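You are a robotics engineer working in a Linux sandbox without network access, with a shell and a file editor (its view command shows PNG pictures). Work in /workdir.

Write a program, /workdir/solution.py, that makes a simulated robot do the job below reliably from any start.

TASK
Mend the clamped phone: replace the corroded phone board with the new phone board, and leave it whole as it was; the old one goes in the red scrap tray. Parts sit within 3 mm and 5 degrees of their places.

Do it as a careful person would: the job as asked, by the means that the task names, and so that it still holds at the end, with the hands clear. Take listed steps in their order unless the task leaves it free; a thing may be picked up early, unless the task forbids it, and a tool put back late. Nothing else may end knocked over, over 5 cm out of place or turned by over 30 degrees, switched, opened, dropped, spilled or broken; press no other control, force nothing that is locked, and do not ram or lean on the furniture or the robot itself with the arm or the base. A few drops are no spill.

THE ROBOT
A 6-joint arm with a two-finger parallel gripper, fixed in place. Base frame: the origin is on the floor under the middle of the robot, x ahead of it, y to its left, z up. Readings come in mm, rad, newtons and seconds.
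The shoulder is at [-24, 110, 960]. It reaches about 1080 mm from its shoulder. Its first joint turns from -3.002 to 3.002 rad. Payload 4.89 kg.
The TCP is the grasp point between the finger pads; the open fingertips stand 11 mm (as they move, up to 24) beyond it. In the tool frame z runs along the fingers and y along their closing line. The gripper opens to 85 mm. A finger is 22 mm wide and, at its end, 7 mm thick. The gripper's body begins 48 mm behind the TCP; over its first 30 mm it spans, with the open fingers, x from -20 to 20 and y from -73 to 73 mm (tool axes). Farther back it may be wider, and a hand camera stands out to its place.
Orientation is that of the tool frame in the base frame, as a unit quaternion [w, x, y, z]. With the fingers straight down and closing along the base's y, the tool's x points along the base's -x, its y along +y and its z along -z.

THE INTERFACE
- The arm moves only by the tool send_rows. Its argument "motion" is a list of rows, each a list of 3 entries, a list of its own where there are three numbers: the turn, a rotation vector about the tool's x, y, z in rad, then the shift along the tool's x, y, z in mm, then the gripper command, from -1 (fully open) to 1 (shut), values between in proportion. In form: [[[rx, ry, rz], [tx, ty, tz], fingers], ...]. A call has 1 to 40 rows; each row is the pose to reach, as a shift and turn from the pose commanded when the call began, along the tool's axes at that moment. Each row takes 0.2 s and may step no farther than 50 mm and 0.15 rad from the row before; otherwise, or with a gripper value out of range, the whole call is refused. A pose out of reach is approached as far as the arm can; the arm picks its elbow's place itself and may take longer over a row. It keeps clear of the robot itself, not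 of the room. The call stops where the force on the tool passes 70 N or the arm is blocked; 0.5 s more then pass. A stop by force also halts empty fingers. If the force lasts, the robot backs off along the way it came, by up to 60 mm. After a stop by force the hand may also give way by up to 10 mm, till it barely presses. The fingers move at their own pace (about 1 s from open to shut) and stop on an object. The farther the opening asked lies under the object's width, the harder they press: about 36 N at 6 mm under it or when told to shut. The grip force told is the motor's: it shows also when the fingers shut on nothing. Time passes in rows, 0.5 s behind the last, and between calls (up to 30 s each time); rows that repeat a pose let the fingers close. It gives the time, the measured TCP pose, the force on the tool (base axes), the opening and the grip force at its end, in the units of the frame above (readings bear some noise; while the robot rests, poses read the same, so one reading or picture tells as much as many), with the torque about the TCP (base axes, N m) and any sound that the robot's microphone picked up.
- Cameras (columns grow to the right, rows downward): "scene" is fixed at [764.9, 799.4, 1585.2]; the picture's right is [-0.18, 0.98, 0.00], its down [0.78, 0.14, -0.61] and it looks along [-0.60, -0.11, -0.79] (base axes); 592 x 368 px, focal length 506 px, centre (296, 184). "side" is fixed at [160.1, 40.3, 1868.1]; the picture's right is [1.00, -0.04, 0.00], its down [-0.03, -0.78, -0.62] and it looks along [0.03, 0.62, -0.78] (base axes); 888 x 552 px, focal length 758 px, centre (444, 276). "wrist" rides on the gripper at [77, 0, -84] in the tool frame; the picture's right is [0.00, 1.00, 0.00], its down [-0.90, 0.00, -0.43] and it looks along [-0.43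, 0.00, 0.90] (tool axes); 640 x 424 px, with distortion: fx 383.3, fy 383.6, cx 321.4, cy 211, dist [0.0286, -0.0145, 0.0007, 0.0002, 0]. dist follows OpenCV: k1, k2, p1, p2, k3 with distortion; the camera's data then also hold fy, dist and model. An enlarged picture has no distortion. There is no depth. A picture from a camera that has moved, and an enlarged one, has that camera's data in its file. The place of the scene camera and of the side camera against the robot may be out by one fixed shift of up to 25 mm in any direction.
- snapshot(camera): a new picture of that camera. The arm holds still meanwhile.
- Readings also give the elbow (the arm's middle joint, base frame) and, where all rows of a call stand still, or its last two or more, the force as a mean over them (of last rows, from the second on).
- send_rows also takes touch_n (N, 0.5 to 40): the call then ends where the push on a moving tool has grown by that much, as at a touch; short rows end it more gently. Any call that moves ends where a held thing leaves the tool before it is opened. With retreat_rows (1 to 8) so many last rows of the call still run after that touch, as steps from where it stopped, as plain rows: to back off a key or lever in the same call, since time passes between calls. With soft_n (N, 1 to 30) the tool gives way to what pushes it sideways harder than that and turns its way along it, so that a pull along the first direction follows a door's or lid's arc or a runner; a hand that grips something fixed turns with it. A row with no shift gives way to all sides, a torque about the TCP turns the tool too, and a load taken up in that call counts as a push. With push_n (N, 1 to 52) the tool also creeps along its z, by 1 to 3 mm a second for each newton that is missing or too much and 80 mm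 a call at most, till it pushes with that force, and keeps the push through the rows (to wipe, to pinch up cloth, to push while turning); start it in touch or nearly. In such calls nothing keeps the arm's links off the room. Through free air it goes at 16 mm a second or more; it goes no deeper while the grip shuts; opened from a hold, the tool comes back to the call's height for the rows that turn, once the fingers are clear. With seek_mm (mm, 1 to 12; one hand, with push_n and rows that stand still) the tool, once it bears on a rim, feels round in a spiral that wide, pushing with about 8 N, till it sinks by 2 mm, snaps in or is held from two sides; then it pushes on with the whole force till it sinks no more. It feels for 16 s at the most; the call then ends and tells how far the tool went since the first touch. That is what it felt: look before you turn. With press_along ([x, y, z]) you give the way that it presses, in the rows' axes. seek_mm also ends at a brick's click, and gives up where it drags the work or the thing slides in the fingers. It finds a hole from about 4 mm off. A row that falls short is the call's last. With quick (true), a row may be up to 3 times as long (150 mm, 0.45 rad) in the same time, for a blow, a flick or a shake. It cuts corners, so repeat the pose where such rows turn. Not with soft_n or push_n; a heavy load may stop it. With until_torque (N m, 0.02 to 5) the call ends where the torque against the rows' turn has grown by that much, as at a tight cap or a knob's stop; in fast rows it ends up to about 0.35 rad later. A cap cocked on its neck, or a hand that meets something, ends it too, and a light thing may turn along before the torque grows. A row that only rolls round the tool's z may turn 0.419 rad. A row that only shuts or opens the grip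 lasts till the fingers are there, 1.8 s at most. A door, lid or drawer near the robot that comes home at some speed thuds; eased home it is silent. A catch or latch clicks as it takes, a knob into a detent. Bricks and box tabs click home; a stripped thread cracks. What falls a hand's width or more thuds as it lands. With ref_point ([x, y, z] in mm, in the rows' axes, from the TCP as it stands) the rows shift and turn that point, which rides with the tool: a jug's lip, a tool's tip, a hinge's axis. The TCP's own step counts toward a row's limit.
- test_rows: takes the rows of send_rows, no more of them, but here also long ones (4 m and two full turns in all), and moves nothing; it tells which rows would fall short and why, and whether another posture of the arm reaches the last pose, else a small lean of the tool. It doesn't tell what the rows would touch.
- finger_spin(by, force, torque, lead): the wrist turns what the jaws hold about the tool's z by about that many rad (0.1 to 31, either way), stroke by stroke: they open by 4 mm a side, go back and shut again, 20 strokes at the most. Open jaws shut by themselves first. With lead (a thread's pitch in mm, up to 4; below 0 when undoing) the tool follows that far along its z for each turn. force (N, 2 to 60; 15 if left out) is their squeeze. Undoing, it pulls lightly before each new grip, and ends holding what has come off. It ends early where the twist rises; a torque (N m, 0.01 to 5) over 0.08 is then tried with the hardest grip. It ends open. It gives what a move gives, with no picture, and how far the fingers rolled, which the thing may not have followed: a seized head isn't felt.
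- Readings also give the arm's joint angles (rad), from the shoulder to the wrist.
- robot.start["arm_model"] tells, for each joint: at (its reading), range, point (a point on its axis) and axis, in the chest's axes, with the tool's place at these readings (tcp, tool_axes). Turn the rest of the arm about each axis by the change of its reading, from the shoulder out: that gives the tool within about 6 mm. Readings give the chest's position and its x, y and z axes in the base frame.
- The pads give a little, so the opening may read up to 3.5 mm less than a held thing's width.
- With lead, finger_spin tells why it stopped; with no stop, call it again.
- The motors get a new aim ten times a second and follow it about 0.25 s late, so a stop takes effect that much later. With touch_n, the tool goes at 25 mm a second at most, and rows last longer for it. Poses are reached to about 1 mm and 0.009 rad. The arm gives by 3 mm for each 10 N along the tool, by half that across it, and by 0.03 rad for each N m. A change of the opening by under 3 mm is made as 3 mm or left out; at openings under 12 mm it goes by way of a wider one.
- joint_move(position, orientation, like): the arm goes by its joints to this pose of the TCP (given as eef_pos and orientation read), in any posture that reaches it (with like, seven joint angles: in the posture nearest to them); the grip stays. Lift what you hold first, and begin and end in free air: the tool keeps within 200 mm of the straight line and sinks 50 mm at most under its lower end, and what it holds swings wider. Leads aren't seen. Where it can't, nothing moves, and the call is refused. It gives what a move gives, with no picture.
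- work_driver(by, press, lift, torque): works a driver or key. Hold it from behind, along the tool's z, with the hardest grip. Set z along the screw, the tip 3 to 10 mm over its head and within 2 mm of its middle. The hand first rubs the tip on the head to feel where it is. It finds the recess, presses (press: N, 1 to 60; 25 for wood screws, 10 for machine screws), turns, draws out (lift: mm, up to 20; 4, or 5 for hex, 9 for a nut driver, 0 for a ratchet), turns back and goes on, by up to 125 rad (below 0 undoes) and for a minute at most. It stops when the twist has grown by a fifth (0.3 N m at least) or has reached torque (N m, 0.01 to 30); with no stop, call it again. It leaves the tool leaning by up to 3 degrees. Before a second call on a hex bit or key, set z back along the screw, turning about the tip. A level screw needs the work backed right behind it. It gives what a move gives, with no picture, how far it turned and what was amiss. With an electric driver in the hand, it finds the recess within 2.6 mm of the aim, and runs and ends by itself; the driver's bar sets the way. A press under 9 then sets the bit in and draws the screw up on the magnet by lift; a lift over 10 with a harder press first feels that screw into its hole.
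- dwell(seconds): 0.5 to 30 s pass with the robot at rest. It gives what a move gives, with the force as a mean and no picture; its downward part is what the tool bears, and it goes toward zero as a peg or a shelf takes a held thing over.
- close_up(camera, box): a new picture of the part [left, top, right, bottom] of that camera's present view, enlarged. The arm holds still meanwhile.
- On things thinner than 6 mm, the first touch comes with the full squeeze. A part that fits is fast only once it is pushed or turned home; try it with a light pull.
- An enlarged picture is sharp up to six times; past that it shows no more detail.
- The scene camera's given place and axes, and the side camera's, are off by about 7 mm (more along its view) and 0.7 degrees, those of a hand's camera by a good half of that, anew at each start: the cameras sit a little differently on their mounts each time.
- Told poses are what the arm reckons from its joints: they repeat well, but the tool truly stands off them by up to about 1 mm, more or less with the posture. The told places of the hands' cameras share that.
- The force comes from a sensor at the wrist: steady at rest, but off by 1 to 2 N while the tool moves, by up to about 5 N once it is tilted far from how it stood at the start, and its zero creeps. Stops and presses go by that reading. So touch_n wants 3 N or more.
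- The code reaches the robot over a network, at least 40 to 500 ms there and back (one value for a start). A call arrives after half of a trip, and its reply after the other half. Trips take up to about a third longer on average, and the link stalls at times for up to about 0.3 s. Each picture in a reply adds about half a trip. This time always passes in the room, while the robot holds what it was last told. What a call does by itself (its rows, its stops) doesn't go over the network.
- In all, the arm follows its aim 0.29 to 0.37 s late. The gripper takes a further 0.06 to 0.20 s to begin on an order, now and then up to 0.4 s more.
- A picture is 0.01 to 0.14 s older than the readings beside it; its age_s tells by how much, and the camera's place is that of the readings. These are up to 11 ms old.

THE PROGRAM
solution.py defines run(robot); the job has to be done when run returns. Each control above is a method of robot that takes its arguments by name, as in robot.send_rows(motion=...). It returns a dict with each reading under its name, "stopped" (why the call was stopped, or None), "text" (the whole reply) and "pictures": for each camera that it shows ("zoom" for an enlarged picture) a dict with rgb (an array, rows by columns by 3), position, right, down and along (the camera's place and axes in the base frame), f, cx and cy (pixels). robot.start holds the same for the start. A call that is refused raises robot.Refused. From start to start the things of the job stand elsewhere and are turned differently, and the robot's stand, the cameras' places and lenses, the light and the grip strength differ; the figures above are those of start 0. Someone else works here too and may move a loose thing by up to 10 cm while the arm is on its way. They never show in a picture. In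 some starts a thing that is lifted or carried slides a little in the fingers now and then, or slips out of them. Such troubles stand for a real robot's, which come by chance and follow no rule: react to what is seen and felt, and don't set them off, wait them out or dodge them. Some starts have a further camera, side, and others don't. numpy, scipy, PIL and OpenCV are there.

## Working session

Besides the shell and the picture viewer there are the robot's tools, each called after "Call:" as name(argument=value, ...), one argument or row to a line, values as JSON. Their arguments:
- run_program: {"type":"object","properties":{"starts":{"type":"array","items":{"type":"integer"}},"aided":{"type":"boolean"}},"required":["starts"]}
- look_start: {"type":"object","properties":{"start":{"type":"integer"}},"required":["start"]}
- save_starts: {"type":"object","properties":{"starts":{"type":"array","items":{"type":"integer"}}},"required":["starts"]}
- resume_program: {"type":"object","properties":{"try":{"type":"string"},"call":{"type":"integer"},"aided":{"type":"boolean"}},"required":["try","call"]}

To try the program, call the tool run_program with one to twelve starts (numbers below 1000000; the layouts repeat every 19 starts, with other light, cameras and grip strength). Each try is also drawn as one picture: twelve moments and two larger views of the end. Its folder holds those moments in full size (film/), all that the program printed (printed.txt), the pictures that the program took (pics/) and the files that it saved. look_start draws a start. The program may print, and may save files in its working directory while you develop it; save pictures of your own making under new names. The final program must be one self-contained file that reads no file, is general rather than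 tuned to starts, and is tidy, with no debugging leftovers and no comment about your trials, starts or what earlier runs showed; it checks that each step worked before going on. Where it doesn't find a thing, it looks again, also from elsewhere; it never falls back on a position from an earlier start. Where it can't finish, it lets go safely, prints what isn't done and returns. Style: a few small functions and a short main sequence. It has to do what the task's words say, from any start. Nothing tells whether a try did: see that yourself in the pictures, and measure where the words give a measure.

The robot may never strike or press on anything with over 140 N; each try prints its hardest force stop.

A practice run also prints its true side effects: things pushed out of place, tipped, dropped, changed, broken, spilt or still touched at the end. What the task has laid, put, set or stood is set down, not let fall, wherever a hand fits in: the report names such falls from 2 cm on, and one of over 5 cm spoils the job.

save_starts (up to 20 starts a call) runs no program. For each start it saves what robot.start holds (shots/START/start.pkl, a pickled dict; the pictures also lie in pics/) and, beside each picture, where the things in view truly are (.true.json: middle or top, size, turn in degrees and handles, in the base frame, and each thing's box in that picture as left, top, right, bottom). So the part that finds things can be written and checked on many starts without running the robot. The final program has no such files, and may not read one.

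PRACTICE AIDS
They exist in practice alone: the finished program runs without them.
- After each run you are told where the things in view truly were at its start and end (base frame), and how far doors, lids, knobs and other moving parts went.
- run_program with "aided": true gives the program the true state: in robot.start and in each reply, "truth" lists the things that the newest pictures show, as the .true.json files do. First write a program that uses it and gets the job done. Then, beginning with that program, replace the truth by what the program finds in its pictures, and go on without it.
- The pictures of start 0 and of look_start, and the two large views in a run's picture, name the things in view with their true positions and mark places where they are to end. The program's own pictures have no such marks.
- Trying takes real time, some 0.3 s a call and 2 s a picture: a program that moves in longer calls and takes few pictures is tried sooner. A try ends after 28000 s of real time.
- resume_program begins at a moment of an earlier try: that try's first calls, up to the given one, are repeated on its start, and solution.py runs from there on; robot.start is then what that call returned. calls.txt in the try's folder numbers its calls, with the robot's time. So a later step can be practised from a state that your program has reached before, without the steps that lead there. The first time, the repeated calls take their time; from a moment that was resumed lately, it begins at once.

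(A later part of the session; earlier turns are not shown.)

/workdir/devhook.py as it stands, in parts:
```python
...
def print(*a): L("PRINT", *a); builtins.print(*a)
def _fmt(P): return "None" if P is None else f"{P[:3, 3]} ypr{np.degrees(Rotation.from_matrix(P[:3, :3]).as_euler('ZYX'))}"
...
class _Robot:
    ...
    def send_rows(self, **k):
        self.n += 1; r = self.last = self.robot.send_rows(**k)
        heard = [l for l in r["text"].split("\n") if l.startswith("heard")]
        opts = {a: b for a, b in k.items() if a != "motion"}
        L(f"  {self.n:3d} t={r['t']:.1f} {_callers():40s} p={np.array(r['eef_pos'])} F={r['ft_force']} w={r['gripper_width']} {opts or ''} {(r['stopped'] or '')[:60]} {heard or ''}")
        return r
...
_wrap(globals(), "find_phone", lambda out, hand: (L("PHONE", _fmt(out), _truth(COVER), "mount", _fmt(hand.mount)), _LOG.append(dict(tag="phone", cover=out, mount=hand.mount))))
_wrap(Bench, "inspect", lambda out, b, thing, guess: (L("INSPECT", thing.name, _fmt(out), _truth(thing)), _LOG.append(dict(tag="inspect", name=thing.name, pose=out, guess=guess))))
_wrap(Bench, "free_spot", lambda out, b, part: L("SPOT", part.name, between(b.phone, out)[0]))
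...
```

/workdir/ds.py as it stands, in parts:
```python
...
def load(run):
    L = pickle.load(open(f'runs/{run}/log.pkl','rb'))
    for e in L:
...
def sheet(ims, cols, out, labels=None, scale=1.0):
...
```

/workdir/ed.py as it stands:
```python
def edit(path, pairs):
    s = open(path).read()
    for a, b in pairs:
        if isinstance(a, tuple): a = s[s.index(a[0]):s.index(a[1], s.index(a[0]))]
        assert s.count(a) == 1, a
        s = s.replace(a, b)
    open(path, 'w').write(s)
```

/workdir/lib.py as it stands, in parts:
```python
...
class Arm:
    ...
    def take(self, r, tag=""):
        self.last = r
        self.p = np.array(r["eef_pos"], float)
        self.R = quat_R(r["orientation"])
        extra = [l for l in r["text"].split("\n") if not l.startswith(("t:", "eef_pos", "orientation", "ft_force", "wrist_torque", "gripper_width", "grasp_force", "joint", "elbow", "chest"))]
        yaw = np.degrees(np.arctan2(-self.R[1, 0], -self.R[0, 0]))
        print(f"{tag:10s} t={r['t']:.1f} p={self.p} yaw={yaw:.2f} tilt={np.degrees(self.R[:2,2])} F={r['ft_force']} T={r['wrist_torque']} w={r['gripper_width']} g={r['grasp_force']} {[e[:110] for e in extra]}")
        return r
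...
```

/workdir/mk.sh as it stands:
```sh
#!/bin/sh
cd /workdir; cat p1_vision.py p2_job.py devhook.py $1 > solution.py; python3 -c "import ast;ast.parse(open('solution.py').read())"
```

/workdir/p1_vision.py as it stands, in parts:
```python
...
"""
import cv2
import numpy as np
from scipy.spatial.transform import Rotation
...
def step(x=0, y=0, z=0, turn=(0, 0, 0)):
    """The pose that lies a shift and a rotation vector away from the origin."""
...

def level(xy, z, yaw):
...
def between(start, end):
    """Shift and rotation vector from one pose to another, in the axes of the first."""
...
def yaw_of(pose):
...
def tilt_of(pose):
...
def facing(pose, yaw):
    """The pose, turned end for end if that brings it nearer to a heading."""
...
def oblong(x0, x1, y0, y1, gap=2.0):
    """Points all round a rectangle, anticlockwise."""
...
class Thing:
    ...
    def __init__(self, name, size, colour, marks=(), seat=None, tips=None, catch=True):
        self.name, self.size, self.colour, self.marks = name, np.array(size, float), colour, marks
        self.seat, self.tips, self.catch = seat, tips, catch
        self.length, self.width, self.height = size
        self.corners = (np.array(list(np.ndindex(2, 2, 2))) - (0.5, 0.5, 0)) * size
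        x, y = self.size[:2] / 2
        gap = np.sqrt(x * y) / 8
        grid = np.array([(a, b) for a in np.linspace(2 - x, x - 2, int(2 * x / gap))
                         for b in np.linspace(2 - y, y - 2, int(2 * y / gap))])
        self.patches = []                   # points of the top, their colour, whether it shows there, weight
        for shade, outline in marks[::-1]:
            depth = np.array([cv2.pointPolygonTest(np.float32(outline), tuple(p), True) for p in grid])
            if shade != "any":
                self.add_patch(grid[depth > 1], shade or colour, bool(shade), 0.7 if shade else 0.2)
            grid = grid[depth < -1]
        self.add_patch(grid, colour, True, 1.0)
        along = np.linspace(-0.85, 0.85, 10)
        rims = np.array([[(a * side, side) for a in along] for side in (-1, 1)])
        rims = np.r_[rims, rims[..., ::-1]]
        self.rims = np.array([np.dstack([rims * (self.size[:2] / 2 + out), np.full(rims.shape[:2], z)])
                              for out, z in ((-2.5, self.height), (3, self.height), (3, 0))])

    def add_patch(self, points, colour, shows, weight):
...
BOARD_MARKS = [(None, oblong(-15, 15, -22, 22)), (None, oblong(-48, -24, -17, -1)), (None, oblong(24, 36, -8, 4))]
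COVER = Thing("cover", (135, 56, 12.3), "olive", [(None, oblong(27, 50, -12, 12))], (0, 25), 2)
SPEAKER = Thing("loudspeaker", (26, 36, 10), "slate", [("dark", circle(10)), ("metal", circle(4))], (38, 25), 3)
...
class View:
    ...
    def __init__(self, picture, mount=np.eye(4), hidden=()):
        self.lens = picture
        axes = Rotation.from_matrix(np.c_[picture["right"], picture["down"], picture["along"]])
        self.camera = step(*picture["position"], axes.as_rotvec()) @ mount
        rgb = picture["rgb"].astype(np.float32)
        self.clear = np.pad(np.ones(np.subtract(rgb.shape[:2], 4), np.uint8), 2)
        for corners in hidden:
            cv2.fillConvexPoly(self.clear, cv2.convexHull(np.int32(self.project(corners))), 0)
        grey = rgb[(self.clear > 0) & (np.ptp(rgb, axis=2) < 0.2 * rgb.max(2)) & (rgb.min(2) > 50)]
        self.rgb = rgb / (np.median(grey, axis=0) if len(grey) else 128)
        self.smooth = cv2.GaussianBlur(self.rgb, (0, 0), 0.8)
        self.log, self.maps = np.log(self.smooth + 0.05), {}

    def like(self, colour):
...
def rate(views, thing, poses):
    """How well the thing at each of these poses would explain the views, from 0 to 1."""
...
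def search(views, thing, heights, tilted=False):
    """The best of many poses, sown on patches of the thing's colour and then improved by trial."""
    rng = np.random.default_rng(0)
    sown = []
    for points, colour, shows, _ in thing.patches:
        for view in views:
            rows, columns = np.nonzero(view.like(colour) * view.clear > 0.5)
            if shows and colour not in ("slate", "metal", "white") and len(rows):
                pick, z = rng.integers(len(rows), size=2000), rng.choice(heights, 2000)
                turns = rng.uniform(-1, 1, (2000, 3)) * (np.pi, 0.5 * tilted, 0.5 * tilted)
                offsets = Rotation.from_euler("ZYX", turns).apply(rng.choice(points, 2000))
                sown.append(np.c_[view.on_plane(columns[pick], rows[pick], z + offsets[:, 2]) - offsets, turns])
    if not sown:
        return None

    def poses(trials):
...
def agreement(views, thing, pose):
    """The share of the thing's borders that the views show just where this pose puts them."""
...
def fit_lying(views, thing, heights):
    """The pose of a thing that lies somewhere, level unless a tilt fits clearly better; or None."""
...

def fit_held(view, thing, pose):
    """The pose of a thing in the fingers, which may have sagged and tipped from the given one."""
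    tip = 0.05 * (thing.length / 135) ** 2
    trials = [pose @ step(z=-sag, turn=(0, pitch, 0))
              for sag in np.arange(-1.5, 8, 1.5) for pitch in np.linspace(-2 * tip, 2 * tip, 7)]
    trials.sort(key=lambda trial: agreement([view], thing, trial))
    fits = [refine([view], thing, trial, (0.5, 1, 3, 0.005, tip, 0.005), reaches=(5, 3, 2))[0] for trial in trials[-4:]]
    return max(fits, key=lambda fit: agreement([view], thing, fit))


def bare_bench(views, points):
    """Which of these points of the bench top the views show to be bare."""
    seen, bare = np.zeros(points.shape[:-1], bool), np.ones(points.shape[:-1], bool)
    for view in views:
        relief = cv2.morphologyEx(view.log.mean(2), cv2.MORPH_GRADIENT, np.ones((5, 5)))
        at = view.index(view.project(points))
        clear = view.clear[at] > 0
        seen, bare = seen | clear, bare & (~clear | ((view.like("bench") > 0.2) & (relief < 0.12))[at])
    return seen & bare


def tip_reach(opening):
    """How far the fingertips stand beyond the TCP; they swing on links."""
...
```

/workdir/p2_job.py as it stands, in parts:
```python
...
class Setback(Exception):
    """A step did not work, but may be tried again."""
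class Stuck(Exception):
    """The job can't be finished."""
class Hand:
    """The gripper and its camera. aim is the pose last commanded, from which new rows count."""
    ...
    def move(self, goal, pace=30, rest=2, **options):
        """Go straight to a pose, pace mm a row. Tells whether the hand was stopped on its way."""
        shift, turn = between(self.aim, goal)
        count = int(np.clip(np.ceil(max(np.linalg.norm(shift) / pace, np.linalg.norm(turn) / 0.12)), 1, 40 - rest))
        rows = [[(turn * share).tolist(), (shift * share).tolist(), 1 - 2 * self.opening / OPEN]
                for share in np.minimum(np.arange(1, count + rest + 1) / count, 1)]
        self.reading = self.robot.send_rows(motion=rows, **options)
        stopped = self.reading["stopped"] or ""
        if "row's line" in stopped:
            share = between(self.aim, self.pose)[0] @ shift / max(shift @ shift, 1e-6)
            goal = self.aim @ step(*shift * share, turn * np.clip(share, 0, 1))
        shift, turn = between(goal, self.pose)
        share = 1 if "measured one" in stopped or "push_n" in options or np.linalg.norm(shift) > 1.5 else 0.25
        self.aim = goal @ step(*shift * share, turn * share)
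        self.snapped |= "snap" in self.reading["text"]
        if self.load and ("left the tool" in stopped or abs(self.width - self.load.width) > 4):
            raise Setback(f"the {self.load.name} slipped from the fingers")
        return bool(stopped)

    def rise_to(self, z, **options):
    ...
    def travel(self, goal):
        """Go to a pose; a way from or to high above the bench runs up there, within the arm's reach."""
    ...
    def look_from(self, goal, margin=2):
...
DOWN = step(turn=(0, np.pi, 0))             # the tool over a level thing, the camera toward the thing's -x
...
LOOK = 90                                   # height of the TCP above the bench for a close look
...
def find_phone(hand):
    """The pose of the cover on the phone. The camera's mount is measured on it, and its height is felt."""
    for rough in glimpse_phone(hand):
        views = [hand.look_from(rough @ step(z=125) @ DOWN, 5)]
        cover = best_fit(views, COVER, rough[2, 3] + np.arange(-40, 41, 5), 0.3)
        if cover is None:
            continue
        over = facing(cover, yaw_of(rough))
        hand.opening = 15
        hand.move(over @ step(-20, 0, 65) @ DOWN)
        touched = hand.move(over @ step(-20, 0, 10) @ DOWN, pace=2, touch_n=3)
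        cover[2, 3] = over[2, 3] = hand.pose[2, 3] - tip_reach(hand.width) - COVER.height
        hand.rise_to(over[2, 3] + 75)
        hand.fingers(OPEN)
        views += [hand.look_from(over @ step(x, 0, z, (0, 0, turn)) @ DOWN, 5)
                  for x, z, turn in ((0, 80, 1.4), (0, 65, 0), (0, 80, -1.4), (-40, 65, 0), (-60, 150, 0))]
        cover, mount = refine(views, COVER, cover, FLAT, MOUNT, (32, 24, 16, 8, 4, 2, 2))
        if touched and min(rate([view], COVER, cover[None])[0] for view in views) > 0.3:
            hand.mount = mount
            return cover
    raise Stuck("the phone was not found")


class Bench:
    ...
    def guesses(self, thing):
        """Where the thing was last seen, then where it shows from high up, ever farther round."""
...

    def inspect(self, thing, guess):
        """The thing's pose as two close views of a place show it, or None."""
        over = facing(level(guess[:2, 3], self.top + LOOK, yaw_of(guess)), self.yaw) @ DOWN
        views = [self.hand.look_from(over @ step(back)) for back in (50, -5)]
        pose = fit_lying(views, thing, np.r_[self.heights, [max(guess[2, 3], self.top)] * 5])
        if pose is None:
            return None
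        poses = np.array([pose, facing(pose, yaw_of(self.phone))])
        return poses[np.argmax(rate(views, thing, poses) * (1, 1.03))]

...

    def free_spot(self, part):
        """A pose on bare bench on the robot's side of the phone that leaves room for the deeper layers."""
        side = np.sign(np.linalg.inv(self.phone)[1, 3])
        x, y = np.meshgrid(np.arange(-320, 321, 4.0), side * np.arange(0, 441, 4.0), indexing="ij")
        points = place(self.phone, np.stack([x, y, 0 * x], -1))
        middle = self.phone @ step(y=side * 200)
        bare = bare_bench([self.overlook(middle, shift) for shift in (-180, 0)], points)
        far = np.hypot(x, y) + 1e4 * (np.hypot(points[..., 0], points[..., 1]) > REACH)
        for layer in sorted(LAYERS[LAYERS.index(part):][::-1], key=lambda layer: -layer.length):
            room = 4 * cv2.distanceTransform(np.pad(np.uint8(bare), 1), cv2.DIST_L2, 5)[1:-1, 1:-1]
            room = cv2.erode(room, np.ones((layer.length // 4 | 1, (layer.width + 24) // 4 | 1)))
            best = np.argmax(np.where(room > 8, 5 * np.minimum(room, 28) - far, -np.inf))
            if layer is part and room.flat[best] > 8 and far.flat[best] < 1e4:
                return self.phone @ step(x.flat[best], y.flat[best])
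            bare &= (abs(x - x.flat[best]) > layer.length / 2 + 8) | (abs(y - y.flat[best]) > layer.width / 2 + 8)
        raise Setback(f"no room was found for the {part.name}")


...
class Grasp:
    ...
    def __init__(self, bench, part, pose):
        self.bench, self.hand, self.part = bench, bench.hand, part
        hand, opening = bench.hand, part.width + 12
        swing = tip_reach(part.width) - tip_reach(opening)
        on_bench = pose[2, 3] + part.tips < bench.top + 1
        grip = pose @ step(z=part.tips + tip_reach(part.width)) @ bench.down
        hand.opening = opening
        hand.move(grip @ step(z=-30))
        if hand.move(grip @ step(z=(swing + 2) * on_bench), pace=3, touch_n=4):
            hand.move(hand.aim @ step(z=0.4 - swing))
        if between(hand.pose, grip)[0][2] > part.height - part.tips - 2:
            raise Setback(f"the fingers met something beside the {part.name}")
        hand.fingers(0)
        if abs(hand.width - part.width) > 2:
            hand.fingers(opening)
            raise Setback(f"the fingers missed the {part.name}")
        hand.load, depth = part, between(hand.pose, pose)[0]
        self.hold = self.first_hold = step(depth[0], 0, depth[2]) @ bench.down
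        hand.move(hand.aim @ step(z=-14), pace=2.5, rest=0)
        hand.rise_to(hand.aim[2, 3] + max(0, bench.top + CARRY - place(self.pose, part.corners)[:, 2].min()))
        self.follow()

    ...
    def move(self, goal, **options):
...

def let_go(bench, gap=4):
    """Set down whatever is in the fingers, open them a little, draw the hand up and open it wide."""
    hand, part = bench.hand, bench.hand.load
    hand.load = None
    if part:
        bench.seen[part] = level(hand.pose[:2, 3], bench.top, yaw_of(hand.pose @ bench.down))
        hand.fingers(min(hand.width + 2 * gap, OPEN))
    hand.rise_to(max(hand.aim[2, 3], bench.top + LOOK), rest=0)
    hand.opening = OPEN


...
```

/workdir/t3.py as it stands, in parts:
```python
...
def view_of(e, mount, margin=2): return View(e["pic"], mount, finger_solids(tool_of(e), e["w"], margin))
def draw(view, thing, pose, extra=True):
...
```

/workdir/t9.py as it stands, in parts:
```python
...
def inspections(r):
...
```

```bash
cd /workdir && sed -n '308,310p' runs/023_start13/calls.txt | cut -c1-330; python3 - <<'E'
import pickle
S = pickle.load(open('shots/13/start.pkl', 'rb'))
print([(j['at'], j['range']) for j in S['arm_model']['joints']] if 'joints' in S['arm_model'] else S['arm_model'])
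print(S.keys())
E
cat > t18.py <<'E'
from t9 import *
import os
G = {}
for r in sorted(os.listdir('runs')):
    if r[:3] in sys.argv[1:] and r != '023_start19':
        for th, views, e, t, phone in inspections(r):
            if e['pose'] is not None:
                P = facing(e['pose'], yaw_of(phone)); s = rate(views, th, np.array([P, P @ step(turn=(0, 0, np.pi))]))
                G.setdefault(th.name, []).append((s[0] / s[1], s[0], agreement(views, th, P)))
for k, a in G.items(): a = np.array(a); print(k, len(a), *[np.percentile(a[:, i], [0, 5, 50, 100]) for i in range(3)], (a[:, 1] * a[:, 2]).min().round(2))
E
OMP_NUM_THREADS=1 python3 t18.py 022 023
```

```text
308 662.8 s send_rows
309 664.5 s send_rows
310 665.7 s send_rows
{'at': [1.45944, -0.05585, 0.0, 1.99893, 1.94308, 1.5708, 1.45875], 'range': [[-2.96706, 2.96706], [-1.65806, 1.95477], [0.0, 0.0], [0.03491, 2.86234], [-1.15192, 4.76475], [-2.96706, 2.96706], [-3.05433, 3.05433]], 'point': [[60.0, 0.0, 0.0], [-77.1, 15.3, 0.0], [-77.1, 15.3, 0.0], [50.4, -22.8, 424.3], [91.0, 340.1, 281.7], [-35.2, 354.2, 281.7], [-24.1, 453.5, 181.7]], 'axis': [[0.0, 0.0, 1.0], [-0.9938, 0.1111, 0.0], [0.0, 0.0, 0.0], [-0.9938, 0.1111, 0.0], [0.9938, -0.1111, 0.0], [-0.1111, -0.9938, 0.0001], [0.0, -0.0001, -1.0]], 'slides': [False, False, False, False, False, False, False], 'tcp': [-24.1, 453.5, 39.7], 'tool_axes': [[-1.0, -0.0008, 0.0], [-0.0008, 1.0, -0.0001], [0.0, -0.0001, -1.0]]}
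dict_keys(['stopped', 'text', 't', 'eef_pos', 'orientation', 'ft_force', 'wrist_torque', 'gripper_width', 'grasp_force', 'joint angles', 'elbow', 'chest position', 'chest axes', 'pictures', 'arm_model'])
new board 55 [1.92 1.94 2.02 2.17] [0.58 0.61 0.66 0.71] [0.66 0.69 0.74 0.78] 0.41
cover 93 [1.02 1.03 1.07 1.2 ] [0.56 0.58 0.64 0.7 ] [0.62 0.68 0.77 0.87] 0.38
loudspeaker 95 [0.97 0.98 1.   1.03] [0.24 0.36 0.54 0.73] [0.59 0.68 0.77 0.86] 0.17
battery 95 [4.84 4.96 5.38 5.91] [0.32 0.33 0.47 0.56] [0.51 0.56 0.64 0.72] 0.17
inner frame 96 [2.42 2.49 2.66 3.04] [0.46 0.48 0.59 0.77] [0.61 0.76 0.84 0.92] 0.35
scrap tray 36 [0.95 0.96 0.98 1.03] [0.56 0.57 0.62 0.72] [0.73 0.78 0.87 0.97] 0.46
corroded board 36 [1.86 1.9  2.01 2.16] [0.32 0.46 0.6  0.66] [0.59 0.61 0.76 0.86] 0.19
```

```bash
cd /workdir && python3 - <<'E'
from ed import edit
edit('p1_vision.py', [
('''            if shade != "any":
                self.add_patch(grid[depth > 1], shade or colour, bool(shade), 0.7 if shade else 0.2)
''', '''            if shade != "any":
                self.add_patch(grid[depth > 1], shade or colour, bool(shade), {None: 0.2, "ribbed": 0.3}.get(shade, 0.7))
'''),
('''[(None, oblong(27, 50, -12, 12))], (0, 25), 2)''', '''[("ribbed", oblong(27, 50, -12, 12)), ("any", oblong(-50, -27, -12, 12))],
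              (0, 25), 2)'''),
('''        self.log, self.maps = np.log(self.smooth + 0.05), {}
''', '''        self.log = np.log(self.smooth + 0.05)
        self.relief = cv2.morphologyEx(self.log.mean(2), cv2.MORPH_GRADIENT, np.ones((5, 5)))
        self.maps = {"ribbed": np.clip(6 * self.relief - 0.5, 0, 1)}
'''),
('''        relief = cv2.morphologyEx(view.log.mean(2), cv2.MORPH_GRADIENT, np.ones((5, 5)))
        at = view''', '''        at = view'''),
("& (relief < 0.12)", "& (view.relief < 0.12)"),
('''colour not in ("slate", "metal", "white")''', '''colour not in ("slate", "metal", "white", "ribbed")'''),
('''def fit_held(''', '''def right_way_round(views, thing, pose, yaw):
    """The pose or its reverse, as the thing's marks tell; if they don't, the one nearer to a heading."""
    poses = facing(pose, yaw) @ np.array([step(), step(turn=(0, 0, np.pi))])
    return poses[np.argmax(rate(views, thing, poses) * (1.1, 1))]


def fit_held('''),
])
E
cat >> t18.py <<'E'
A = []
for r in sorted(os.listdir('runs')):
    if r[:3] in sys.argv[1:] and r != '023_start19':
        L = load(r); ph = [e for e in L if e['tag'] == 'phone'][0]; views = [view_of(e, ph['mount'], 5) for e in L[1:7]]
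        s = rate(views, COVER, np.array([ph['cover'], ph['cover'] @ step(turn=(0, 0, np.pi))])); hv = [view_of(L[0], np.eye(4), 5)]
        A.append((s[0] / s[1], min(agreement([v], COVER, ph['cover']) for v in views), rate(hv, COVER, search(hv, COVER, np.arange(700, 860, 10))[None])[0]))
print(np.percentile(A, [0, 10, 50, 100], axis=0).T)
E
OMP_NUM_THREADS=1 python3 t18.py 022 023 | grep -v -e board -e battery -e frame -e tray; OMP_NUM_THREADS=1 python3 t7.py > /tmp/t7.txt; python3 - <<'E'
import re, numpy as np
rows = re.findall(r'(scene|side|wrist) ([\d.]+) +(\d+)', open('/tmp/t7.txt').read())
for cam in ('scene', 'side'):
    a = np.array([(float(s), float(e)) for c, s, e in rows if c == cam]); print(cam, len(a), 'hits', np.sort(a[a[:, 1] < 70, 0])[:8], 'false', np.sort(a[a[:, 1] >= 70, 0])[-6:])
E
```

```text
cover 93 [1.33 1.34 1.39 1.45] [0.64 0.66 0.74 0.81] [0.62 0.68 0.77 0.87] 0.45
loudspeaker 95 [0.97 0.98 1.   1.03] [0.24 0.36 0.54 0.73] [0.59 0.68 0.77 0.86] 0.17
[[1.39 1.39 1.43 1.46]
 [0.64 0.67 0.72 0.8 ]
 [0.5  0.56 0.58 0.71]]
scene 59 hits [0.5  0.51 0.53 0.55 0.55 0.56 0.56 0.56] false [0.59 0.59 0.61 0.61 0.62 0.72]
side 59 hits [0.3  0.35 0.4  0.41 0.5  0.56 0.56 0.56] false [0.59 0.6  0.65 0.65 0.66 0.66]
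```

```bash
cd /workdir && python3 - <<'E'
from ed import edit
edit('p2_job.py', [
('''        shift, turn = between(self.aim, goal)
        count =''', '''        shift, turn = between(self.aim, goal)
        if abs(turn[2]) > 2 and abs(self.reading["joint angles"][-1] + turn[2]) > np.pi:
            turn *= 1 - 2 * np.pi / np.linalg.norm(turn)        # the wrist has to go the other way round
        count ='''),
("rough[2, 3] + np.arange(-40, 41, 5), 0.3)", "rough[2, 3] + np.arange(-40, 41, 5), 0.2)"),
('''        if touched and min(rate([view], COVER, cover[None])[0] for view in views) > 0.3:
            hand.mount = mount
            return cover
''', '''        if touched and min(agreement([view], COVER, cover) for view in views) > 0.4:
            hand.mount = mount
            return right_way_round(views, COVER, cover, yaw_of(cover))
'''),
(("    def inspect(self", "    def free_spot"), '''    def inspect(self, thing, guess, swing):
        """The thing's pose as two close views of a place show it, or None."""
        over = facing(level(guess[:2, 3], self.top + LOOK, yaw_of(guess) + swing), self.yaw) @ DOWN
        views = [self.hand.look_from(over @ step(back)) for back in (50, -5)]
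        pose = fit_lying(views, thing, np.r_[self.heights, [max(guess[2, 3], self.top)] * 5])
        return None if pose is None else right_way_round(views, thing, pose, yaw_of(self.phone))

    def locate(self, thing):
        """Find a thing and measure its pose from right above it; against glare, later looks are turned."""
        for guess, swing in zip(self.guesses(thing), itertools.cycle((0, 0, 0.6, -0.6))):
            for _ in range(3):
                pose = self.inspect(thing, guess, swing)
                if pose is None:
                    break
                if np.linalg.norm((pose - guess)[:2, 3]) < 20 and abs(np.sin(yaw_of(pose) - yaw_of(guess))) < 0.3:
                    self.seen[thing] = pose
                    return pose
                guess = pose
        raise Stuck(f"the {thing.name} was not found")

'''),
("        hand.move(grip @ step(z=-30))\n", "        hand.travel(grip @ step(z=-30))\n"),
])
edit('p1_vision.py', [('import cv2\n', 'import itertools\n\nimport cv2\n')])
edit('devhook.py', [("lambda out, b, thing, guess: (", "lambda out, b, thing, guess, swing: (")])
E
cat > drops.py <<'E'


# ======== DEV: forced drops
_move = Hand.move
_D = {"rng": None, "done": set()}
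DROP_P, DROP_PARTS = 0.4, None
def _dropping_move(self, goal, pace=30, rest=2, **options):
    if _D["rng"] is None:
        _D["rng"] = np.random.default_rng(int(self.robot.start["pictures"]["wrist"]["rgb"].sum()) + 1)
    names = [f.name for f in traceback.extract_stack()]
    if self.load and "carry" in names and options.get("touch_n") == 6:
        key = (self.load.name, "put_in" in names)
        if key not in _D["done"]:
            _D["done"].add(key)
            if _D["rng"].random() < DROP_P and (not DROP_PARTS or self.load.name in DROP_PARTS):
                share = _D["rng"].random(); shift, turn = between(self.aim, goal)
                _move(self, self.aim @ step(*shift * share, turn * share), pace, 0)
                part, self.load = self.load, None
                L("DROP", part.name, key[1], round(share, 2), _fmt(self.pose))
                self.opening = min(self.width + 10, 85); _move(self, self.aim, rest=1)
                self.opening = 0; self.load = part
                raise Setback(f"the {part.name} was dropped on purpose")
    return _move(self, goal, pace, rest, **options)
Hand.move = _dropping_move
E
./mk.sh drops.py
```

```text
(no output)
```

Call:
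run_program(
  starts=[19,25,26,27,28,29,30,31],
  aided=true,
)

```text
start 19: the program ran to its end; ended at 532 s after 280 calls; force stops 0; side effects: none; picture: runs/024_start19/film.png
truly, at the start (base frame, mm): new phone board middle [248.0, 646.0, 763.0], turned 33.0 degrees; inner frame middle [329.0, 842.0, 774.0], turned 45.0 degrees; ribbed phone cover middle [329.0, 842.0, 781.0], turned 45.0 degrees; red scrap tray top [78.0, 699.0, 754.0], turned 62.0 degrees; board rest middle [248.0, 646.0, 755.0], turned 33.0 degrees
truly, at the end (base frame, mm): new phone board middle [248.0, 646.0, 763.0], turned 33.0 degrees; inner frame middle [342.0, 793.0, 766.0], turned 42.0 degrees; thick battery middle [422.0, 771.0, 755.0], turned 45.0 degrees; loudspeaker module middle [350.0, 742.0, 755.0], turned 42.0 degrees; ribbed phone cover middle [484.0, 687.0, 756.0], turned 45.0 degrees; corroded phone board middle [329.0, 842.0, 770.0], turned 45.0 degrees; red scrap tray top [78.0, 699.0, 754.0], turned 62.0 degrees; board rest middle [248.0, 646.0, 755.0], turned 33.0 degrees; red scrap tray middle [78.0, 699.0, 760.0], turned 62.0 degrees; phone leaflet middle [109.0, 1036.0, 883.0], turned 45.0 degrees
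Trying again: the loudspeaker was dropped on purpose.
Trying again: the inner frame was dropped on purpose.
Trying again: the fingers met something beside the inner frame.
Trying again: the fingers met something beside the inner frame.
Trying again: the fingers met something beside the inner frame.
Trying again: the fingers met something beside the inner frame.
Trying again: the fingers met something beside the inner frame.
Trying again: the fingers met something beside the inner frame.
Trying again: the fingers met something beside the inner frame.
Stopped: the inner frame would not go to its place. Not done: take off the inner frame, scrap the corroded board, put in the new board, put in the inner frame, put in the battery, put in the loudspeaker, put in the cover.

start 25: the program ran to its end; ended at 520 s after 267 calls; force stops 0; side effects: none; picture: runs/024_start25/film.png
truly, at the start (base frame, mm): new phone board middle [389.0, 601.0, 763.0], turned 52.0 degrees; inner frame middle [400.0, 771.0, 774.0], turned 45.0 degrees; ribbed phone cover middle [400.0, 771.0, 781.0], turned 45.0 degrees; red scrap tray top [198.0, 738.0, 754.0], turned 28.0 degrees; red scrap tray middle [198.0, 738.0, 760.0], turned 28.0 degrees
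truly, at the end (base frame, mm): new phone board middle [389.0, 601.0, 763.0], turned 52.0 degrees; inner frame middle [564.0, 659.0, 754.0], turned 45.0 degrees; thick battery middle [473.0, 556.0, 755.0], turned 45.0 degrees; loudspeaker module middle [336.0, 659.0, 755.0], turned 45.0 degrees; ribbed phone cover middle [503.0, 753.0, 756.0], turned 47.0 degrees; corroded phone board middle [336.0, 767.0, 764.0], turned 49.0 degrees; red scrap tray top [198.0, 738.0, 754.0], turned 28.0 degrees; red scrap tray middle [198.0, 738.0, 760.0], turned 28.0 degrees; phone leaflet middle [67.0, 868.0, 883.0], turned 45.0 degrees
Trying again: the cover was dropped on purpose.
Trying again: the inner frame was dropped on purpose.
Trying again: the corroded board was dropped on purpose.
Trying again: the fingers met something beside the corroded board.
Trying again: the fingers met something beside the corroded board.
Trying again: the fingers met something beside the corroded board.
Trying again: the fingers met something beside the corroded board.
Trying again: the fingers met something beside the corroded board.
Trying again: the fingers met something beside the corroded board.
Trying again: the fingers met something beside the corroded board.
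Stopped: the corroded board would not go to its place. Not done: scrap the corroded board, put in the new board, put in the inner frame, put in the battery, put in the loudspeaker, put in the cover.

start 26: the program ran to its end; ended at 343 s after 157 calls; force stops 0; side effects: none; picture: runs/024_start26/film.png
truly, at the start (base frame, mm): new phone board middle [112.0, 677.0, 763.0], turned 20.0 degrees; inner frame middle [258.0, 842.0, 774.0], turned 45.0 degrees; ribbed phone cover middle [258.0, 842.0, 781.0], turned 45.0 degrees; red scrap tray top [154.0, 887.0, 754.0], turned -131.0 degrees
truly, at the end (base frame, mm): new phone board middle [112.0, 677.0, 763.0], turned 20.0 degrees; inner frame middle [258.0, 842.0, 774.0], turned 45.0 degrees; thick battery middle [303.0, 752.0, 755.0], turned 5.0 degrees; loudspeaker module middle [195.0, 729.0, 755.0], turned 45.0 degrees; ribbed phone cover middle [235.0, 633.0, 756.0], turned 45.0 degrees; red scrap tray top [154.0, 887.0, 754.0], turned -131.0 degrees; red scrap tray middle [154.0, 887.0, 760.0], turned -131.0 degrees; phone leaflet middle [-1.0, 993.0, 883.0], turned 49.0 degrees
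Trying again: the battery was dropped on purpose.
Stopped: the battery was not found. Not done: take off the battery, take off the inner frame, scrap the corroded board, put in the new board, put in the inner frame, put in the battery, put in the loudspeaker, put in the cover.

start 27: the program ran to its end; ended at 501 s after 273 calls; force stops 0; side effects: none; picture: runs/024_start27/film.png
truly, at the start (base frame, mm): new phone board middle [379.0, 473.0, 763.0], turned 8.0 degrees; inner frame middle [364.0, 666.0, 774.0], turned 45.0 degrees; ribbed phone cover middle [364.0, 666.0, 781.0], turned 45.0 degrees; red scrap tray top [126.0, 517.0, 754.0], turned 43.0 degrees; red scrap tray middle [126.0, 517.0, 760.0], turned 43.0 degrees; tall cell comb middle [590.0, 828.0, 762.0], turned 135.0 degrees
truly, at the end (base frame, mm): new phone board middle [379.0, 473.0, 763.0], turned 8.0 degrees; inner frame middle [466.0, 609.0, 754.0], turned 45.0 degrees; thick battery middle [247.0, 475.0, 755.0], turned 40.0 degrees; loudspeaker module middle [525.0, 707.0, 755.0], turned 45.0 degrees; ribbed phone cover middle [547.0, 537.0, 756.0], turned 45.0 degrees; corroded phone board middle [154.0, 527.0, 765.0], turned 41.0 degrees; red scrap tray top [131.0, 514.0, 754.0], turned 41.0 degrees; red scrap tray middle [131.0, 514.0, 760.0], turned 41.0 degrees; phone leaflet middle [132.0, 839.0, 883.0], turned 39.0 degrees
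Trying again: the battery was dropped on purpose.
Trying again: the corroded board was dropped on purpose.
Trying again: the fingers met something beside the corroded board.
Trying again: the fingers met something beside the corroded board.
Trying again: the fingers met something beside the corroded board.
Trying again: the fingers met something beside the corroded board.
Trying again: the fingers met something beside the corroded board.
Trying again: the fingers met something beside the corroded board.
Trying again: the fingers met something beside the corroded board.
Stopped: the corroded board would not go to its place. Not done: scrap the corroded board, put in the new board, put in the inner frame, put in the battery, put in the loudspeaker, put in the cover.

start 28: the program ran to its end; ended at 446 s after 246 calls; force stops 0; side effects: none; picture: runs/024_start28/film.png
truly, at the start (base frame, mm): new phone board middle [437.0, 537.0, 763.0], turned 52.0 degrees; inner frame middle [435.0, 736.0, 774.0], turned 45.0 degrees; ribbed phone cover middle [435.0, 736.0, 781.0], turned 45.0 degrees; red scrap tray top [231.0, 694.0, 754.0], turned 65.0 degrees; phone leaflet middle [105.0, 844.0, 883.0], turned 41.0 degrees
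truly, at the end (base frame, mm): new phone board middle [437.0, 537.0, 763.0], turned 52.0 degrees; inner frame middle [530.0, 673.0, 754.0], turned 45.0 degrees; thick battery middle [360.0, 589.0, 755.0], turned 45.0 degrees; loudspeaker module middle [303.0, 532.0, 755.0], turned 45.0 degrees; ribbed phone cover middle [600.0, 591.0, 756.0], turned 45.0 degrees; corroded phone board middle [329.0, 711.0, 758.0], turned 73.0 degrees; red scrap tray top [232.0, 693.0, 754.0], turned 66.0 degrees; red scrap tray middle [232.0, 693.0, 760.0], turned 66.0 degrees; phone leaflet middle [105.0, 844.0, 883.0], turned 41.0 degrees
Trying again: the corroded board was dropped on purpose.
Trying again: the fingers met something beside the corroded board.
Trying again: the fingers met something beside the corroded board.
Trying again: the fingers met something beside the corroded board.
Trying again: the fingers met something beside the corroded board.
Trying again: the fingers met something beside the corroded board.
Trying again: the fingers met something beside the corroded board.
Trying again: the fingers met something beside the corroded board.
Stopped: the corroded board would not go to its place. Not done: scrap the corroded board, put in the new board, put in the inner frame, put in the battery, put in the loudspeaker, put in the cover.

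start 29: the program ran to its end; ended at 230 s after 131 calls; force stops 0; side effects: none; picture: runs/024_start29/film.png
truly, at the start (base frame, mm): new phone board middle [248.0, 644.0, 763.0], turned 28.0 degrees; inner frame middle [293.0, 807.0, 774.0], turned 45.0 degrees; ribbed phone cover middle [293.0, 807.0, 781.0], turned 45.0 degrees; red scrap tray top [56.0, 705.0, 754.0], turned 52.0 degrees
truly, at the end (base frame, mm): new phone board middle [248.0, 644.0, 763.0], turned 28.0 degrees; inner frame middle [293.0, 807.0, 774.0], turned 45.0 degrees; thick battery middle [281.0, 794.0, 780.0], turned 45.0 degrees; loudspeaker module middle [417.0, 791.0, 755.0], turned -155.0 degrees; ribbed phone cover middle [416.0, 683.0, 756.0], turned 40.0 degrees; red scrap tray top [56.0, 705.0, 754.0], turned 52.0 degrees; red scrap tray middle [56.0, 705.0, 760.0], turned 52.0 degrees; phone leaflet middle [4.0, 904.0, 883.0], turned 48.0 degrees; tall cell comb middle [520.0, 969.0, 762.0], turned 135.0 degrees
Trying again: the cover was dropped on purpose.
Trying again: the loudspeaker was dropped on purpose.
Stopped: the loudspeaker was not found. Not done: take off the loudspeaker, take off the battery, take off the inner frame, scrap the corroded board, put in the new board, put in the inner frame, put in the battery, put in the loudspeaker, put in the cover.

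start 30: the program ran to its end; ended at 474 s after 269 calls; force stops 0; side effects: none; picture: runs/024_start30/film.png
truly, at the start (base frame, mm): new phone board middle [220.0, 504.0, 763.0], turned 23.0 degrees; inner frame middle [329.0, 701.0, 774.0], turned 45.0 degrees; ribbed phone cover middle [329.0, 701.0, 781.0], turned 45.0 degrees; red scrap tray top [131.0, 606.0, 754.0], turned 33.0 degrees; red scrap tray middle [131.0, 606.0, 760.0], turned 33.0 degrees
truly, at the end (base frame, mm): new phone board middle [243.0, 553.0, 758.0], turned 26.0 degrees; inner frame middle [389.0, 640.0, 754.0], turned 43.0 degrees; thick battery middle [495.0, 721.0, 755.0], turned 45.0 degrees; loudspeaker module middle [315.0, 557.0, 755.0], turned 45.0 degrees; ribbed phone cover middle [481.0, 548.0, 756.0], turned 45.0 degrees; corroded phone board middle [131.0, 607.0, 756.0], turned 33.0 degrees; red scrap tray top [131.0, 606.0, 754.0], turned 33.0 degrees; board rest middle [220.0, 504.0, 755.0], turned 23.0 degrees; red scrap tray middle [131.0, 606.0, 760.0], turned 33.0 degrees; phone leaflet middle [123.0, 909.0, 883.0], turned 37.0 degrees
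Trying again: the inner frame was dropped on purpose.
Trying again: the new board was dropped on purpose.
Trying again: the fingers met something beside the new board.
Trying again: the fingers met something beside the new board.
Trying again: the fingers met something beside the new board.
Trying again: the fingers met something beside the new board.
Trying again: the fingers met something beside the new board.
Trying again: the fingers met something beside the new board.
Trying again: the fingers met something beside the new board.
Stopped: the new board would not go to its place. Not done: put in the new board, put in the inner frame, put in the battery, put in the loudspeaker, put in the cover.

start 31: the program ran to its end; ended at 241 s after 133 calls; force stops 0; side effects: none; picture: runs/024_start31/film.png
truly, at the start (base frame, mm): new phone board middle [276.0, 534.0, 763.0], turned 31.0 degrees; inner frame middle [293.0, 665.0, 774.0], turned 45.0 degrees; ribbed phone cover middle [293.0, 665.0, 781.0], turned 45.0 degrees; red scrap tray top [99.0, 555.0, 754.0], turned 51.0 degrees; phone leaflet middle [39.0, 810.0, 883.0], turned 51.0 degrees; red scrap tray middle [99.0, 555.0, 760.0], turned 51.0 degrees
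truly, at the end (base frame, mm): new phone board middle [276.0, 534.0, 763.0], turned 31.0 degrees; inner frame middle [293.0, 665.0, 774.0], turned 45.0 degrees; thick battery middle [281.0, 653.0, 780.0], turned 45.0 degrees; loudspeaker module middle [395.0, 726.0, 755.0], turned 135.0 degrees; ribbed phone cover middle [353.0, 459.0, 756.0], turned 45.0 degrees; red scrap tray top [99.0, 555.0, 754.0], turned 51.0 degrees; tall cell comb middle [520.0, 828.0, 762.0], turned 135.0 degrees; flat cell comb middle [428.0, 920.0, 754.0], turned 135.0 degrees; phone leaflet middle [39.0, 810.0, 883.0], turned 51.0 degrees; red scrap tray middle [99.0, 555.0, 760.0], turned 51.0 degrees
Trying again: the loudspeaker was dropped on purpose.
Stopped: the loudspeaker was not found. Not done: take off the loudspeaker, take off the battery, take off the inner frame, scrap the corroded board, put in the new board, put in the inner frame, put in the battery, put in the loudspeaker, put in the cover.
```

```bash
cd /workdir && cat > t19.py <<'E'
from t9 import *
ims, labels = [], []
for r in sys.argv[1:]:
    I = list(inspections(r)); th, views, e, t, phone = I[-1] if I[-1][2]['pose'] is not None else [i for i in I if i[2]['pose'] is None][0]
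    print(r, th.name, None if e['pose'] is None else (e['pose'][:3, 3], np.degrees(Rotation.from_matrix(e['pose'][:3, :3]).as_euler('ZYX'))), t and (t['centre'], t['yaw'], t.get('tilt')))
    ims.append(draw(views[1], th, e['pose'])); labels.append(r)
sheet(ims, 3, 'view/a.png', labels, scale=0.85)
E
python3 t19.py 024_start{19,25,26,27,28,29,30,31}
```

```text
024_start19 inner frame (array([340.73, 794.34, 763.18]), array([41.74, -0.36, 25.89])) ([342.0, 793.0, 766.0], 42.0, 25)
024_start25 corroded board (array([336.09, 766.51, 762.09]), array([ 49.16,  -0.01, -33.81])) ([336.0, 767.0, 764.0], 49.0, 34)
024_start26 battery None ([303.0, 752.0, 755.0], 5.0, 180)
024_start27 scrap tray (array([130.16, 512.18, 750.37]), array([41.24,  0.  ,  0.  ])) ([131.0, 514.0, 760.0], 41.0, 0)
024_start28 corroded board (array([329.03, 711.71, 756.02]), array([ 72.34,   0.05, -15.7 ])) ([329.0, 711.0, 758.0], 73.0, 15)
024_start29 loudspeaker None ([417.0, 791.0, 755.0], -155.0, 180)
024_start30 new board (array([242.1 , 552.46, 756.43]), array([ 25.95,  -1.04, -13.47])) ([243.0, 553.0, 758.0], 26.0, 13)
024_start31 loudspeaker None ([395.0, 726.0, 755.0], 135.0, 180)
```

View /workdir/view/a.png

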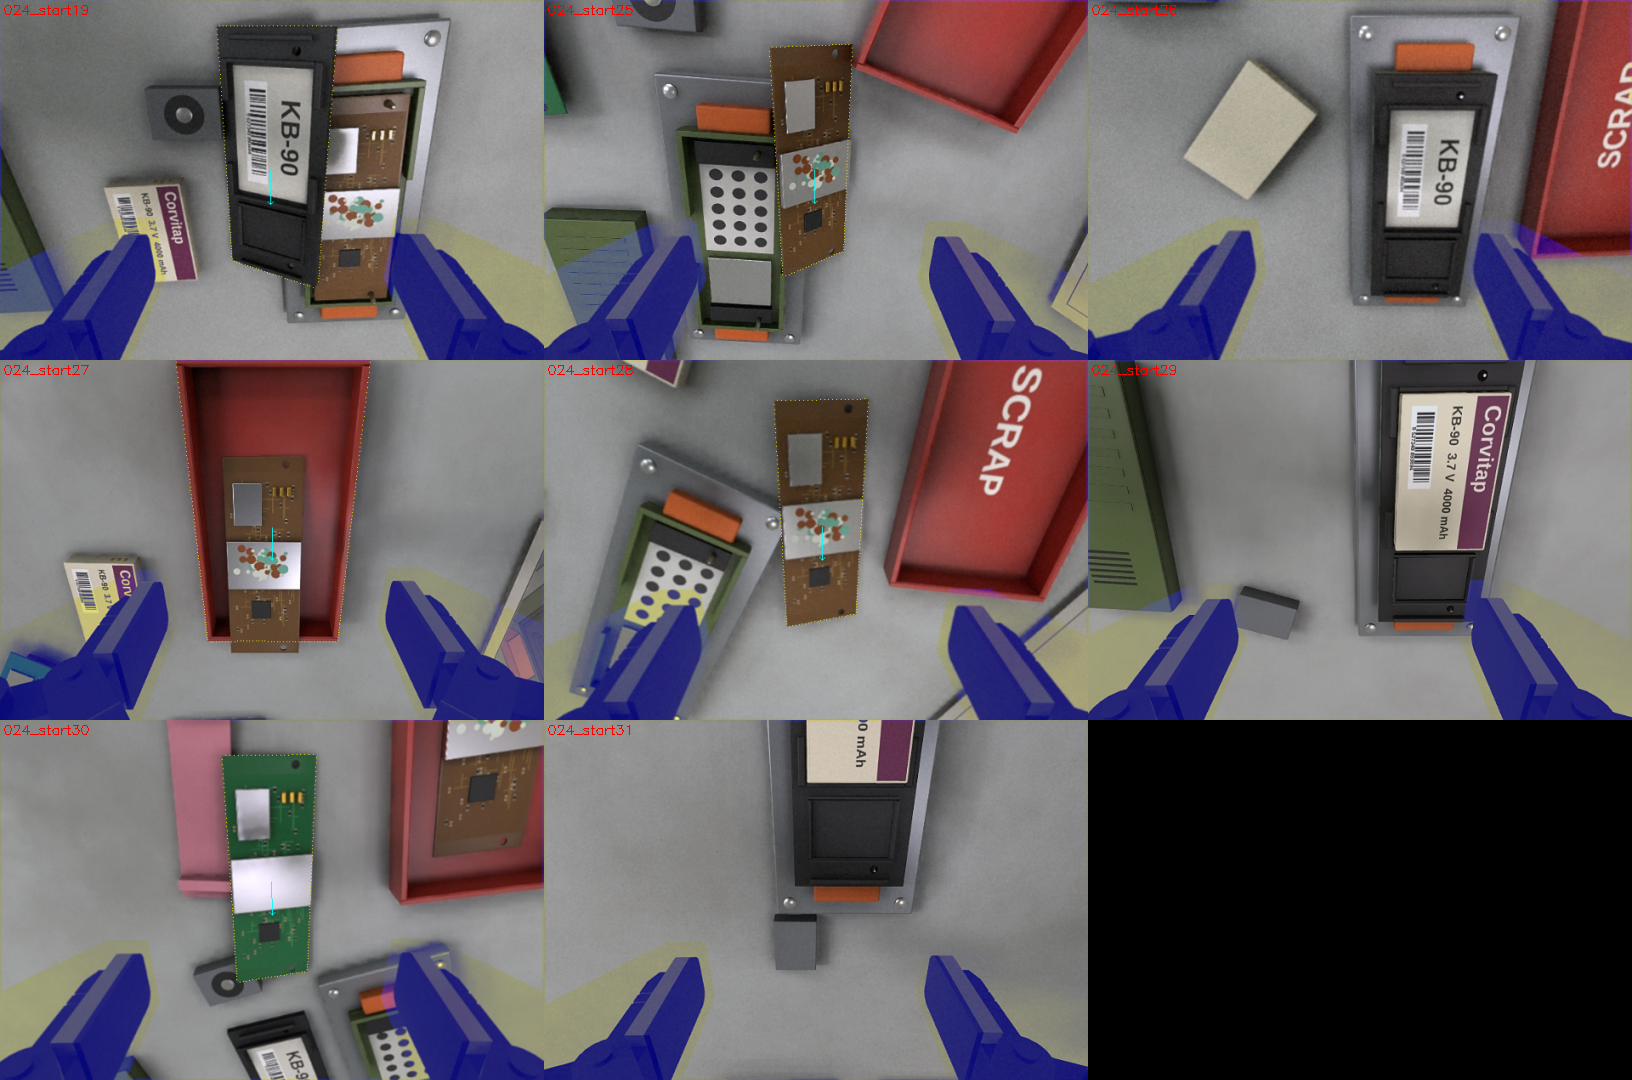

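```bash
cd /workdir && for f in runs/0{16,17,18,19,20,21,22,23}_*/log.txt; do if grep -q -e 'left the tool' -e slipped $f 2>/dev/null; then echo == $f; grep -B4 -m1 -e 'left the tool' -e slipped $f | grep -v FOLLOW | cut -c1-200; fi; done 2>/dev/null; echo; grep -h FOLLOW runs/02[0-3]_*/log.txt | python3 -c "
import sys, re, numpy as np
A = np.array([[float(x) for x in re.findall(r'-?\d+\.\d*', l.split('|')[0])[:6]] for l in sys.stdin]); print(len(A)); B = A[(abs(A[:, :3]).max(1) > 1.8) | (abs(A[:, 3:]).max(1) > 1.2)]; print(B)"
```

```text
== runs/017_start17/log.txt
  down [0.0, 0.0, 0.0] t=109.8 p=[280.2 722.8 798.5] err=[-0.8  -0.2  -0.37] F=[-0.3, 0.1, 0.1] w=54.0 g=0.1  []
  fing0 [0.0, 0.0, 0.0] t=112.4 p=[280.3 722.7 798.6] err=[ 0.1 -0.1  0.1] F=[-0.4, 0.4, 0.5] w=42.0 g=30.4  []
  pull [0.0, 0.0, 0.0] t=114.5 p=[280.3 723.2 810.6] err=[0.  0.5 0. ] F=[0.1, 0.0, -0.7] w=42.0 g=30.4  ['heard: pop']
  lift [0.0, 0.0, 0.0] t=116.2 p=[280.3 723.2 816.3] err=[ 0.   0.  -0.3] F=[-0.3, 0.1, -0.6] w=42.0 g=30.8  []
  carry [-0.21, -0.09, -0.03] t=119.2 p=[429.6 682.  816.6] err=[-50.78  13.18   0.3 ] F=[0.0, -0.1, 0.2] w=6.8 g=1.0 stopped in row 6: the held thing left the tool; th []
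== runs/020_start18/log.txt
  166 t=330.8 scrap/attempt                            p=[677.6 363.9 799.9] F=[-0.5, 0.0, 0.5] w=43.9   
  167 t=332.3 attempt/rise_to                          p=[677.9 364.1 813.5] F=[-0.5, -0.8, 0.6] w=43.9   
  169 t=334.2 attempt/carry                            p=[677.9 364.1 813.5] F=[-0.4, -0.5, 0.6] w=43.9   
  170 t=341.4 attempt/carry                            p=[526.5 416.7 813.5] F=[-0.2, -0.4, 0.0] w=22.8 {'touch_n': 6} stopped in row 6: the held thing left the tool; the commande 
== runs/021_start8/log.txt
  274 t=508.1 put_in/attempt                           p=[566.2 472.3 786.4] F=[-0.3, -0.2, -0.7] w=56.2   
  275 t=509.7 attempt/rise_to                          p=[566.4 472.4 817.6] F=[-0.1, -0.1, -1.2] w=56.2   
  277 t=511.1 attempt/insert/carry                     p=[566.4 472.4 817.5] F=[-0.4, 0.2, -0.7] w=56.2   
  278 t=517.6 attempt/insert/carry                     p=[458.5 574.4 818. ] F=[-0.2, 0.0, 0.4] w=32.4 {'touch_n': 6} stopped in row 6: the held thing left the tool; the commande 
== runs/022_start12/log.txt
  241 t=458.2 put_in/attempt                           p=[470.7 543.1 769.7] F=[-0.3, -0.3, 0.0] w=54.4 {'touch_n': 4} stopped in row 14: the force on the tool changed by as much  
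  242 t=459.6 put_in/attempt                           p=[470.7 542.8 770.8] F=[-0.3, 0.0, -0.2] w=54.4   
  243 t=461.9 attempt/fingers                          p=[470.7 543.  771.9] F=[-0.7, -1.1, 2.3] w=41.9   
  244 t=463.8 put_in/attempt                           p=[470.5 542.9 785.1] F=[0.0, -0.4, -1.0] w=41.9   
  245 t=464.5 attempt/rise_to                          p=[470.4 542.8 789.7] F=[-0.4, -0.1, -0.9] w=11.2  stopped in row 1: the held thing left the tool; the commande 
== runs/023_start14/log.txt
INSPECT inner frame [476.4  690.98 749.45] ypr[45.55  0.    0.  ]  | true [477.  691.  749.8] y46.0 tilt0
  216 t=405.5 put_in/attempt                           p=[476.3 690.9 795.4] F=[-0.1, 0.3, 0.2] w=68.4   
  217 t=408.5 put_in/attempt                           p=[476.4 691.  766.5] F=[0.2, -0.3, 1.1] w=68.4 {'touch_n': 4} stopped in row 12: the force on the tool changed by as much  
  218 t=409.8 put_in/attempt                           p=[476.1 690.8 769.2] F=[-0.1, 0.4, -0.8] w=68.4   
  219 t=411.8 attempt/fingers                          p=[476.8 691.1 773.6] F=[-0.4, 0.0, 0.6] w=0.0  stopped in row 1: the held thing left the tool; the commande 
== runs/023_start21/log.txt
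    rate battery 2 [0.38 0.38]
INSPECT battery [581.57 589.14 748.52] ypr[45.18  0.    0.  ]  | true [582. 589. 750.] y45.0 tilt0
  268 t=515.2 put_in/attempt                           p=[581.3 589.4 802.8] F=[0.1, 0.0, 0.4] w=54.3   
  269 t=518.7 put_in/attempt                           p=[582.  589.3 769.4] F=[0.2, -0.6, 3.3] w=54.3 {'touch_n': 4}  
  270 t=520.8 attempt/fingers                          p=[581.5 589.7 773.5] F=[0.1, 0.1, 1.6] w=0.0  stopped in row 1: the held thing left the tool; the commande 

545
[[-0.92  0.34  0.22 -0.06 -1.41  0.05]
 [ 0.36 -0.92 -3.08 -0.    0.22  0.01]
 [ 0.02  0.98 -3.99  0.01 -0.42  0.07]
 [-0.01  0.89 -3.93  0.01 -0.45  0.07]
 [-0.47  0.51  1.62  0.03  1.44 -0.19]
 [ 0.6   1.14 -2.74 -0.01  0.76 -0.12]
 [ 0.19  0.3  -2.92  0.   -0.85  0.15]
 [-0.18  0.43 -2.08  0.01 -0.28  0.08]
 [ 0.06  0.75 -0.89  0.01 -1.26  0.24]
 [ 0.23 -0.87 -2.68 -0.01 -0.11  0.09]
 [ 0.53 -0.87 -3.52 -0.    0.15  0.08]
 [ 0.34 -0.29 -2.32  0.    0.15  0.02]
 [ 0.12 -0.01 -2.06 -0.01  0.    0.02]
 [-0.27  0.35 -4.56  0.01 -0.45  0.13]
 [ 0.07  0.41 -4.75  0.01 -0.44  0.06]
 [ 0.16  0.92 -6.41  0.08  3.07  0.51]
 [-0.48  0.59 -4.3  -0.01 -0.2  -0.02]
 [ 0.26  0.2  -5.66  0.03 -0.5  -0.03]
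 [ 0.24  0.25 -2.78 -0.02  0.08 -0.  ]
 [-0.18  0.47 -3.    0.03  0.13  0.03]]
```

```bash
cd /workdir && python3 - <<'E'
from ed import edit
edit('p2_job.py', [
('''            raise Setback(f"the fingers met something beside the {part.name}")
''', '''            drag_clear(bench, part, pose, np.cross(torque, (0, 0, 1))[:2])
            raise Setback(f"the fingers met something beside the {part.name}")
'''),
('''        if hand.move(grip @ step(z=(swing + 2) * on_bench), pace=3, touch_n=4):
            hand.move(hand.aim @ step(z=0.4 - swing))
''', '''        touched = hand.move(grip @ step(z=(swing + 2) * on_bench), pace=3, touch_n=4)
        torque = hand.reading["wrist_torque"]
        if touched:
            hand.move(hand.aim @ step(z=0.4 - swing))
'''),
('''def let_go(bench''', '''def drag_clear(bench, part, pose, way):
    """With the fingertips on its top, draw a part off what it leans on, or else a given way."""
    hand, top = bench.hand, (pose @ step(z=part.height))[:3, 3]
    way = pose[:2, 2] if tilt_of(pose) > 0.06 else way
    hand.move(hand.aim @ step(z=-35))
    hand.opening = 0
    hand.travel(facing(level(top, top[2] + tip_reach(0) + 20, yaw_of(pose)), bench.yaw) @ DOWN)
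    if hand.rise_to(top[2] + tip_reach(0) - 3, pace=2, touch_n=3):
        hand.move(step(*30 * way / np.linalg.norm(way)) @ hand.aim, pace=2, push_n=6)


def let_go(bench'''),
])
edit('devhook.py', [("F={r['ft_force']} w=", "F={r['ft_force']} T={r['wrist_torque']} w=")])
E
./mk.sh drops.py
```

```text
(no output)
```

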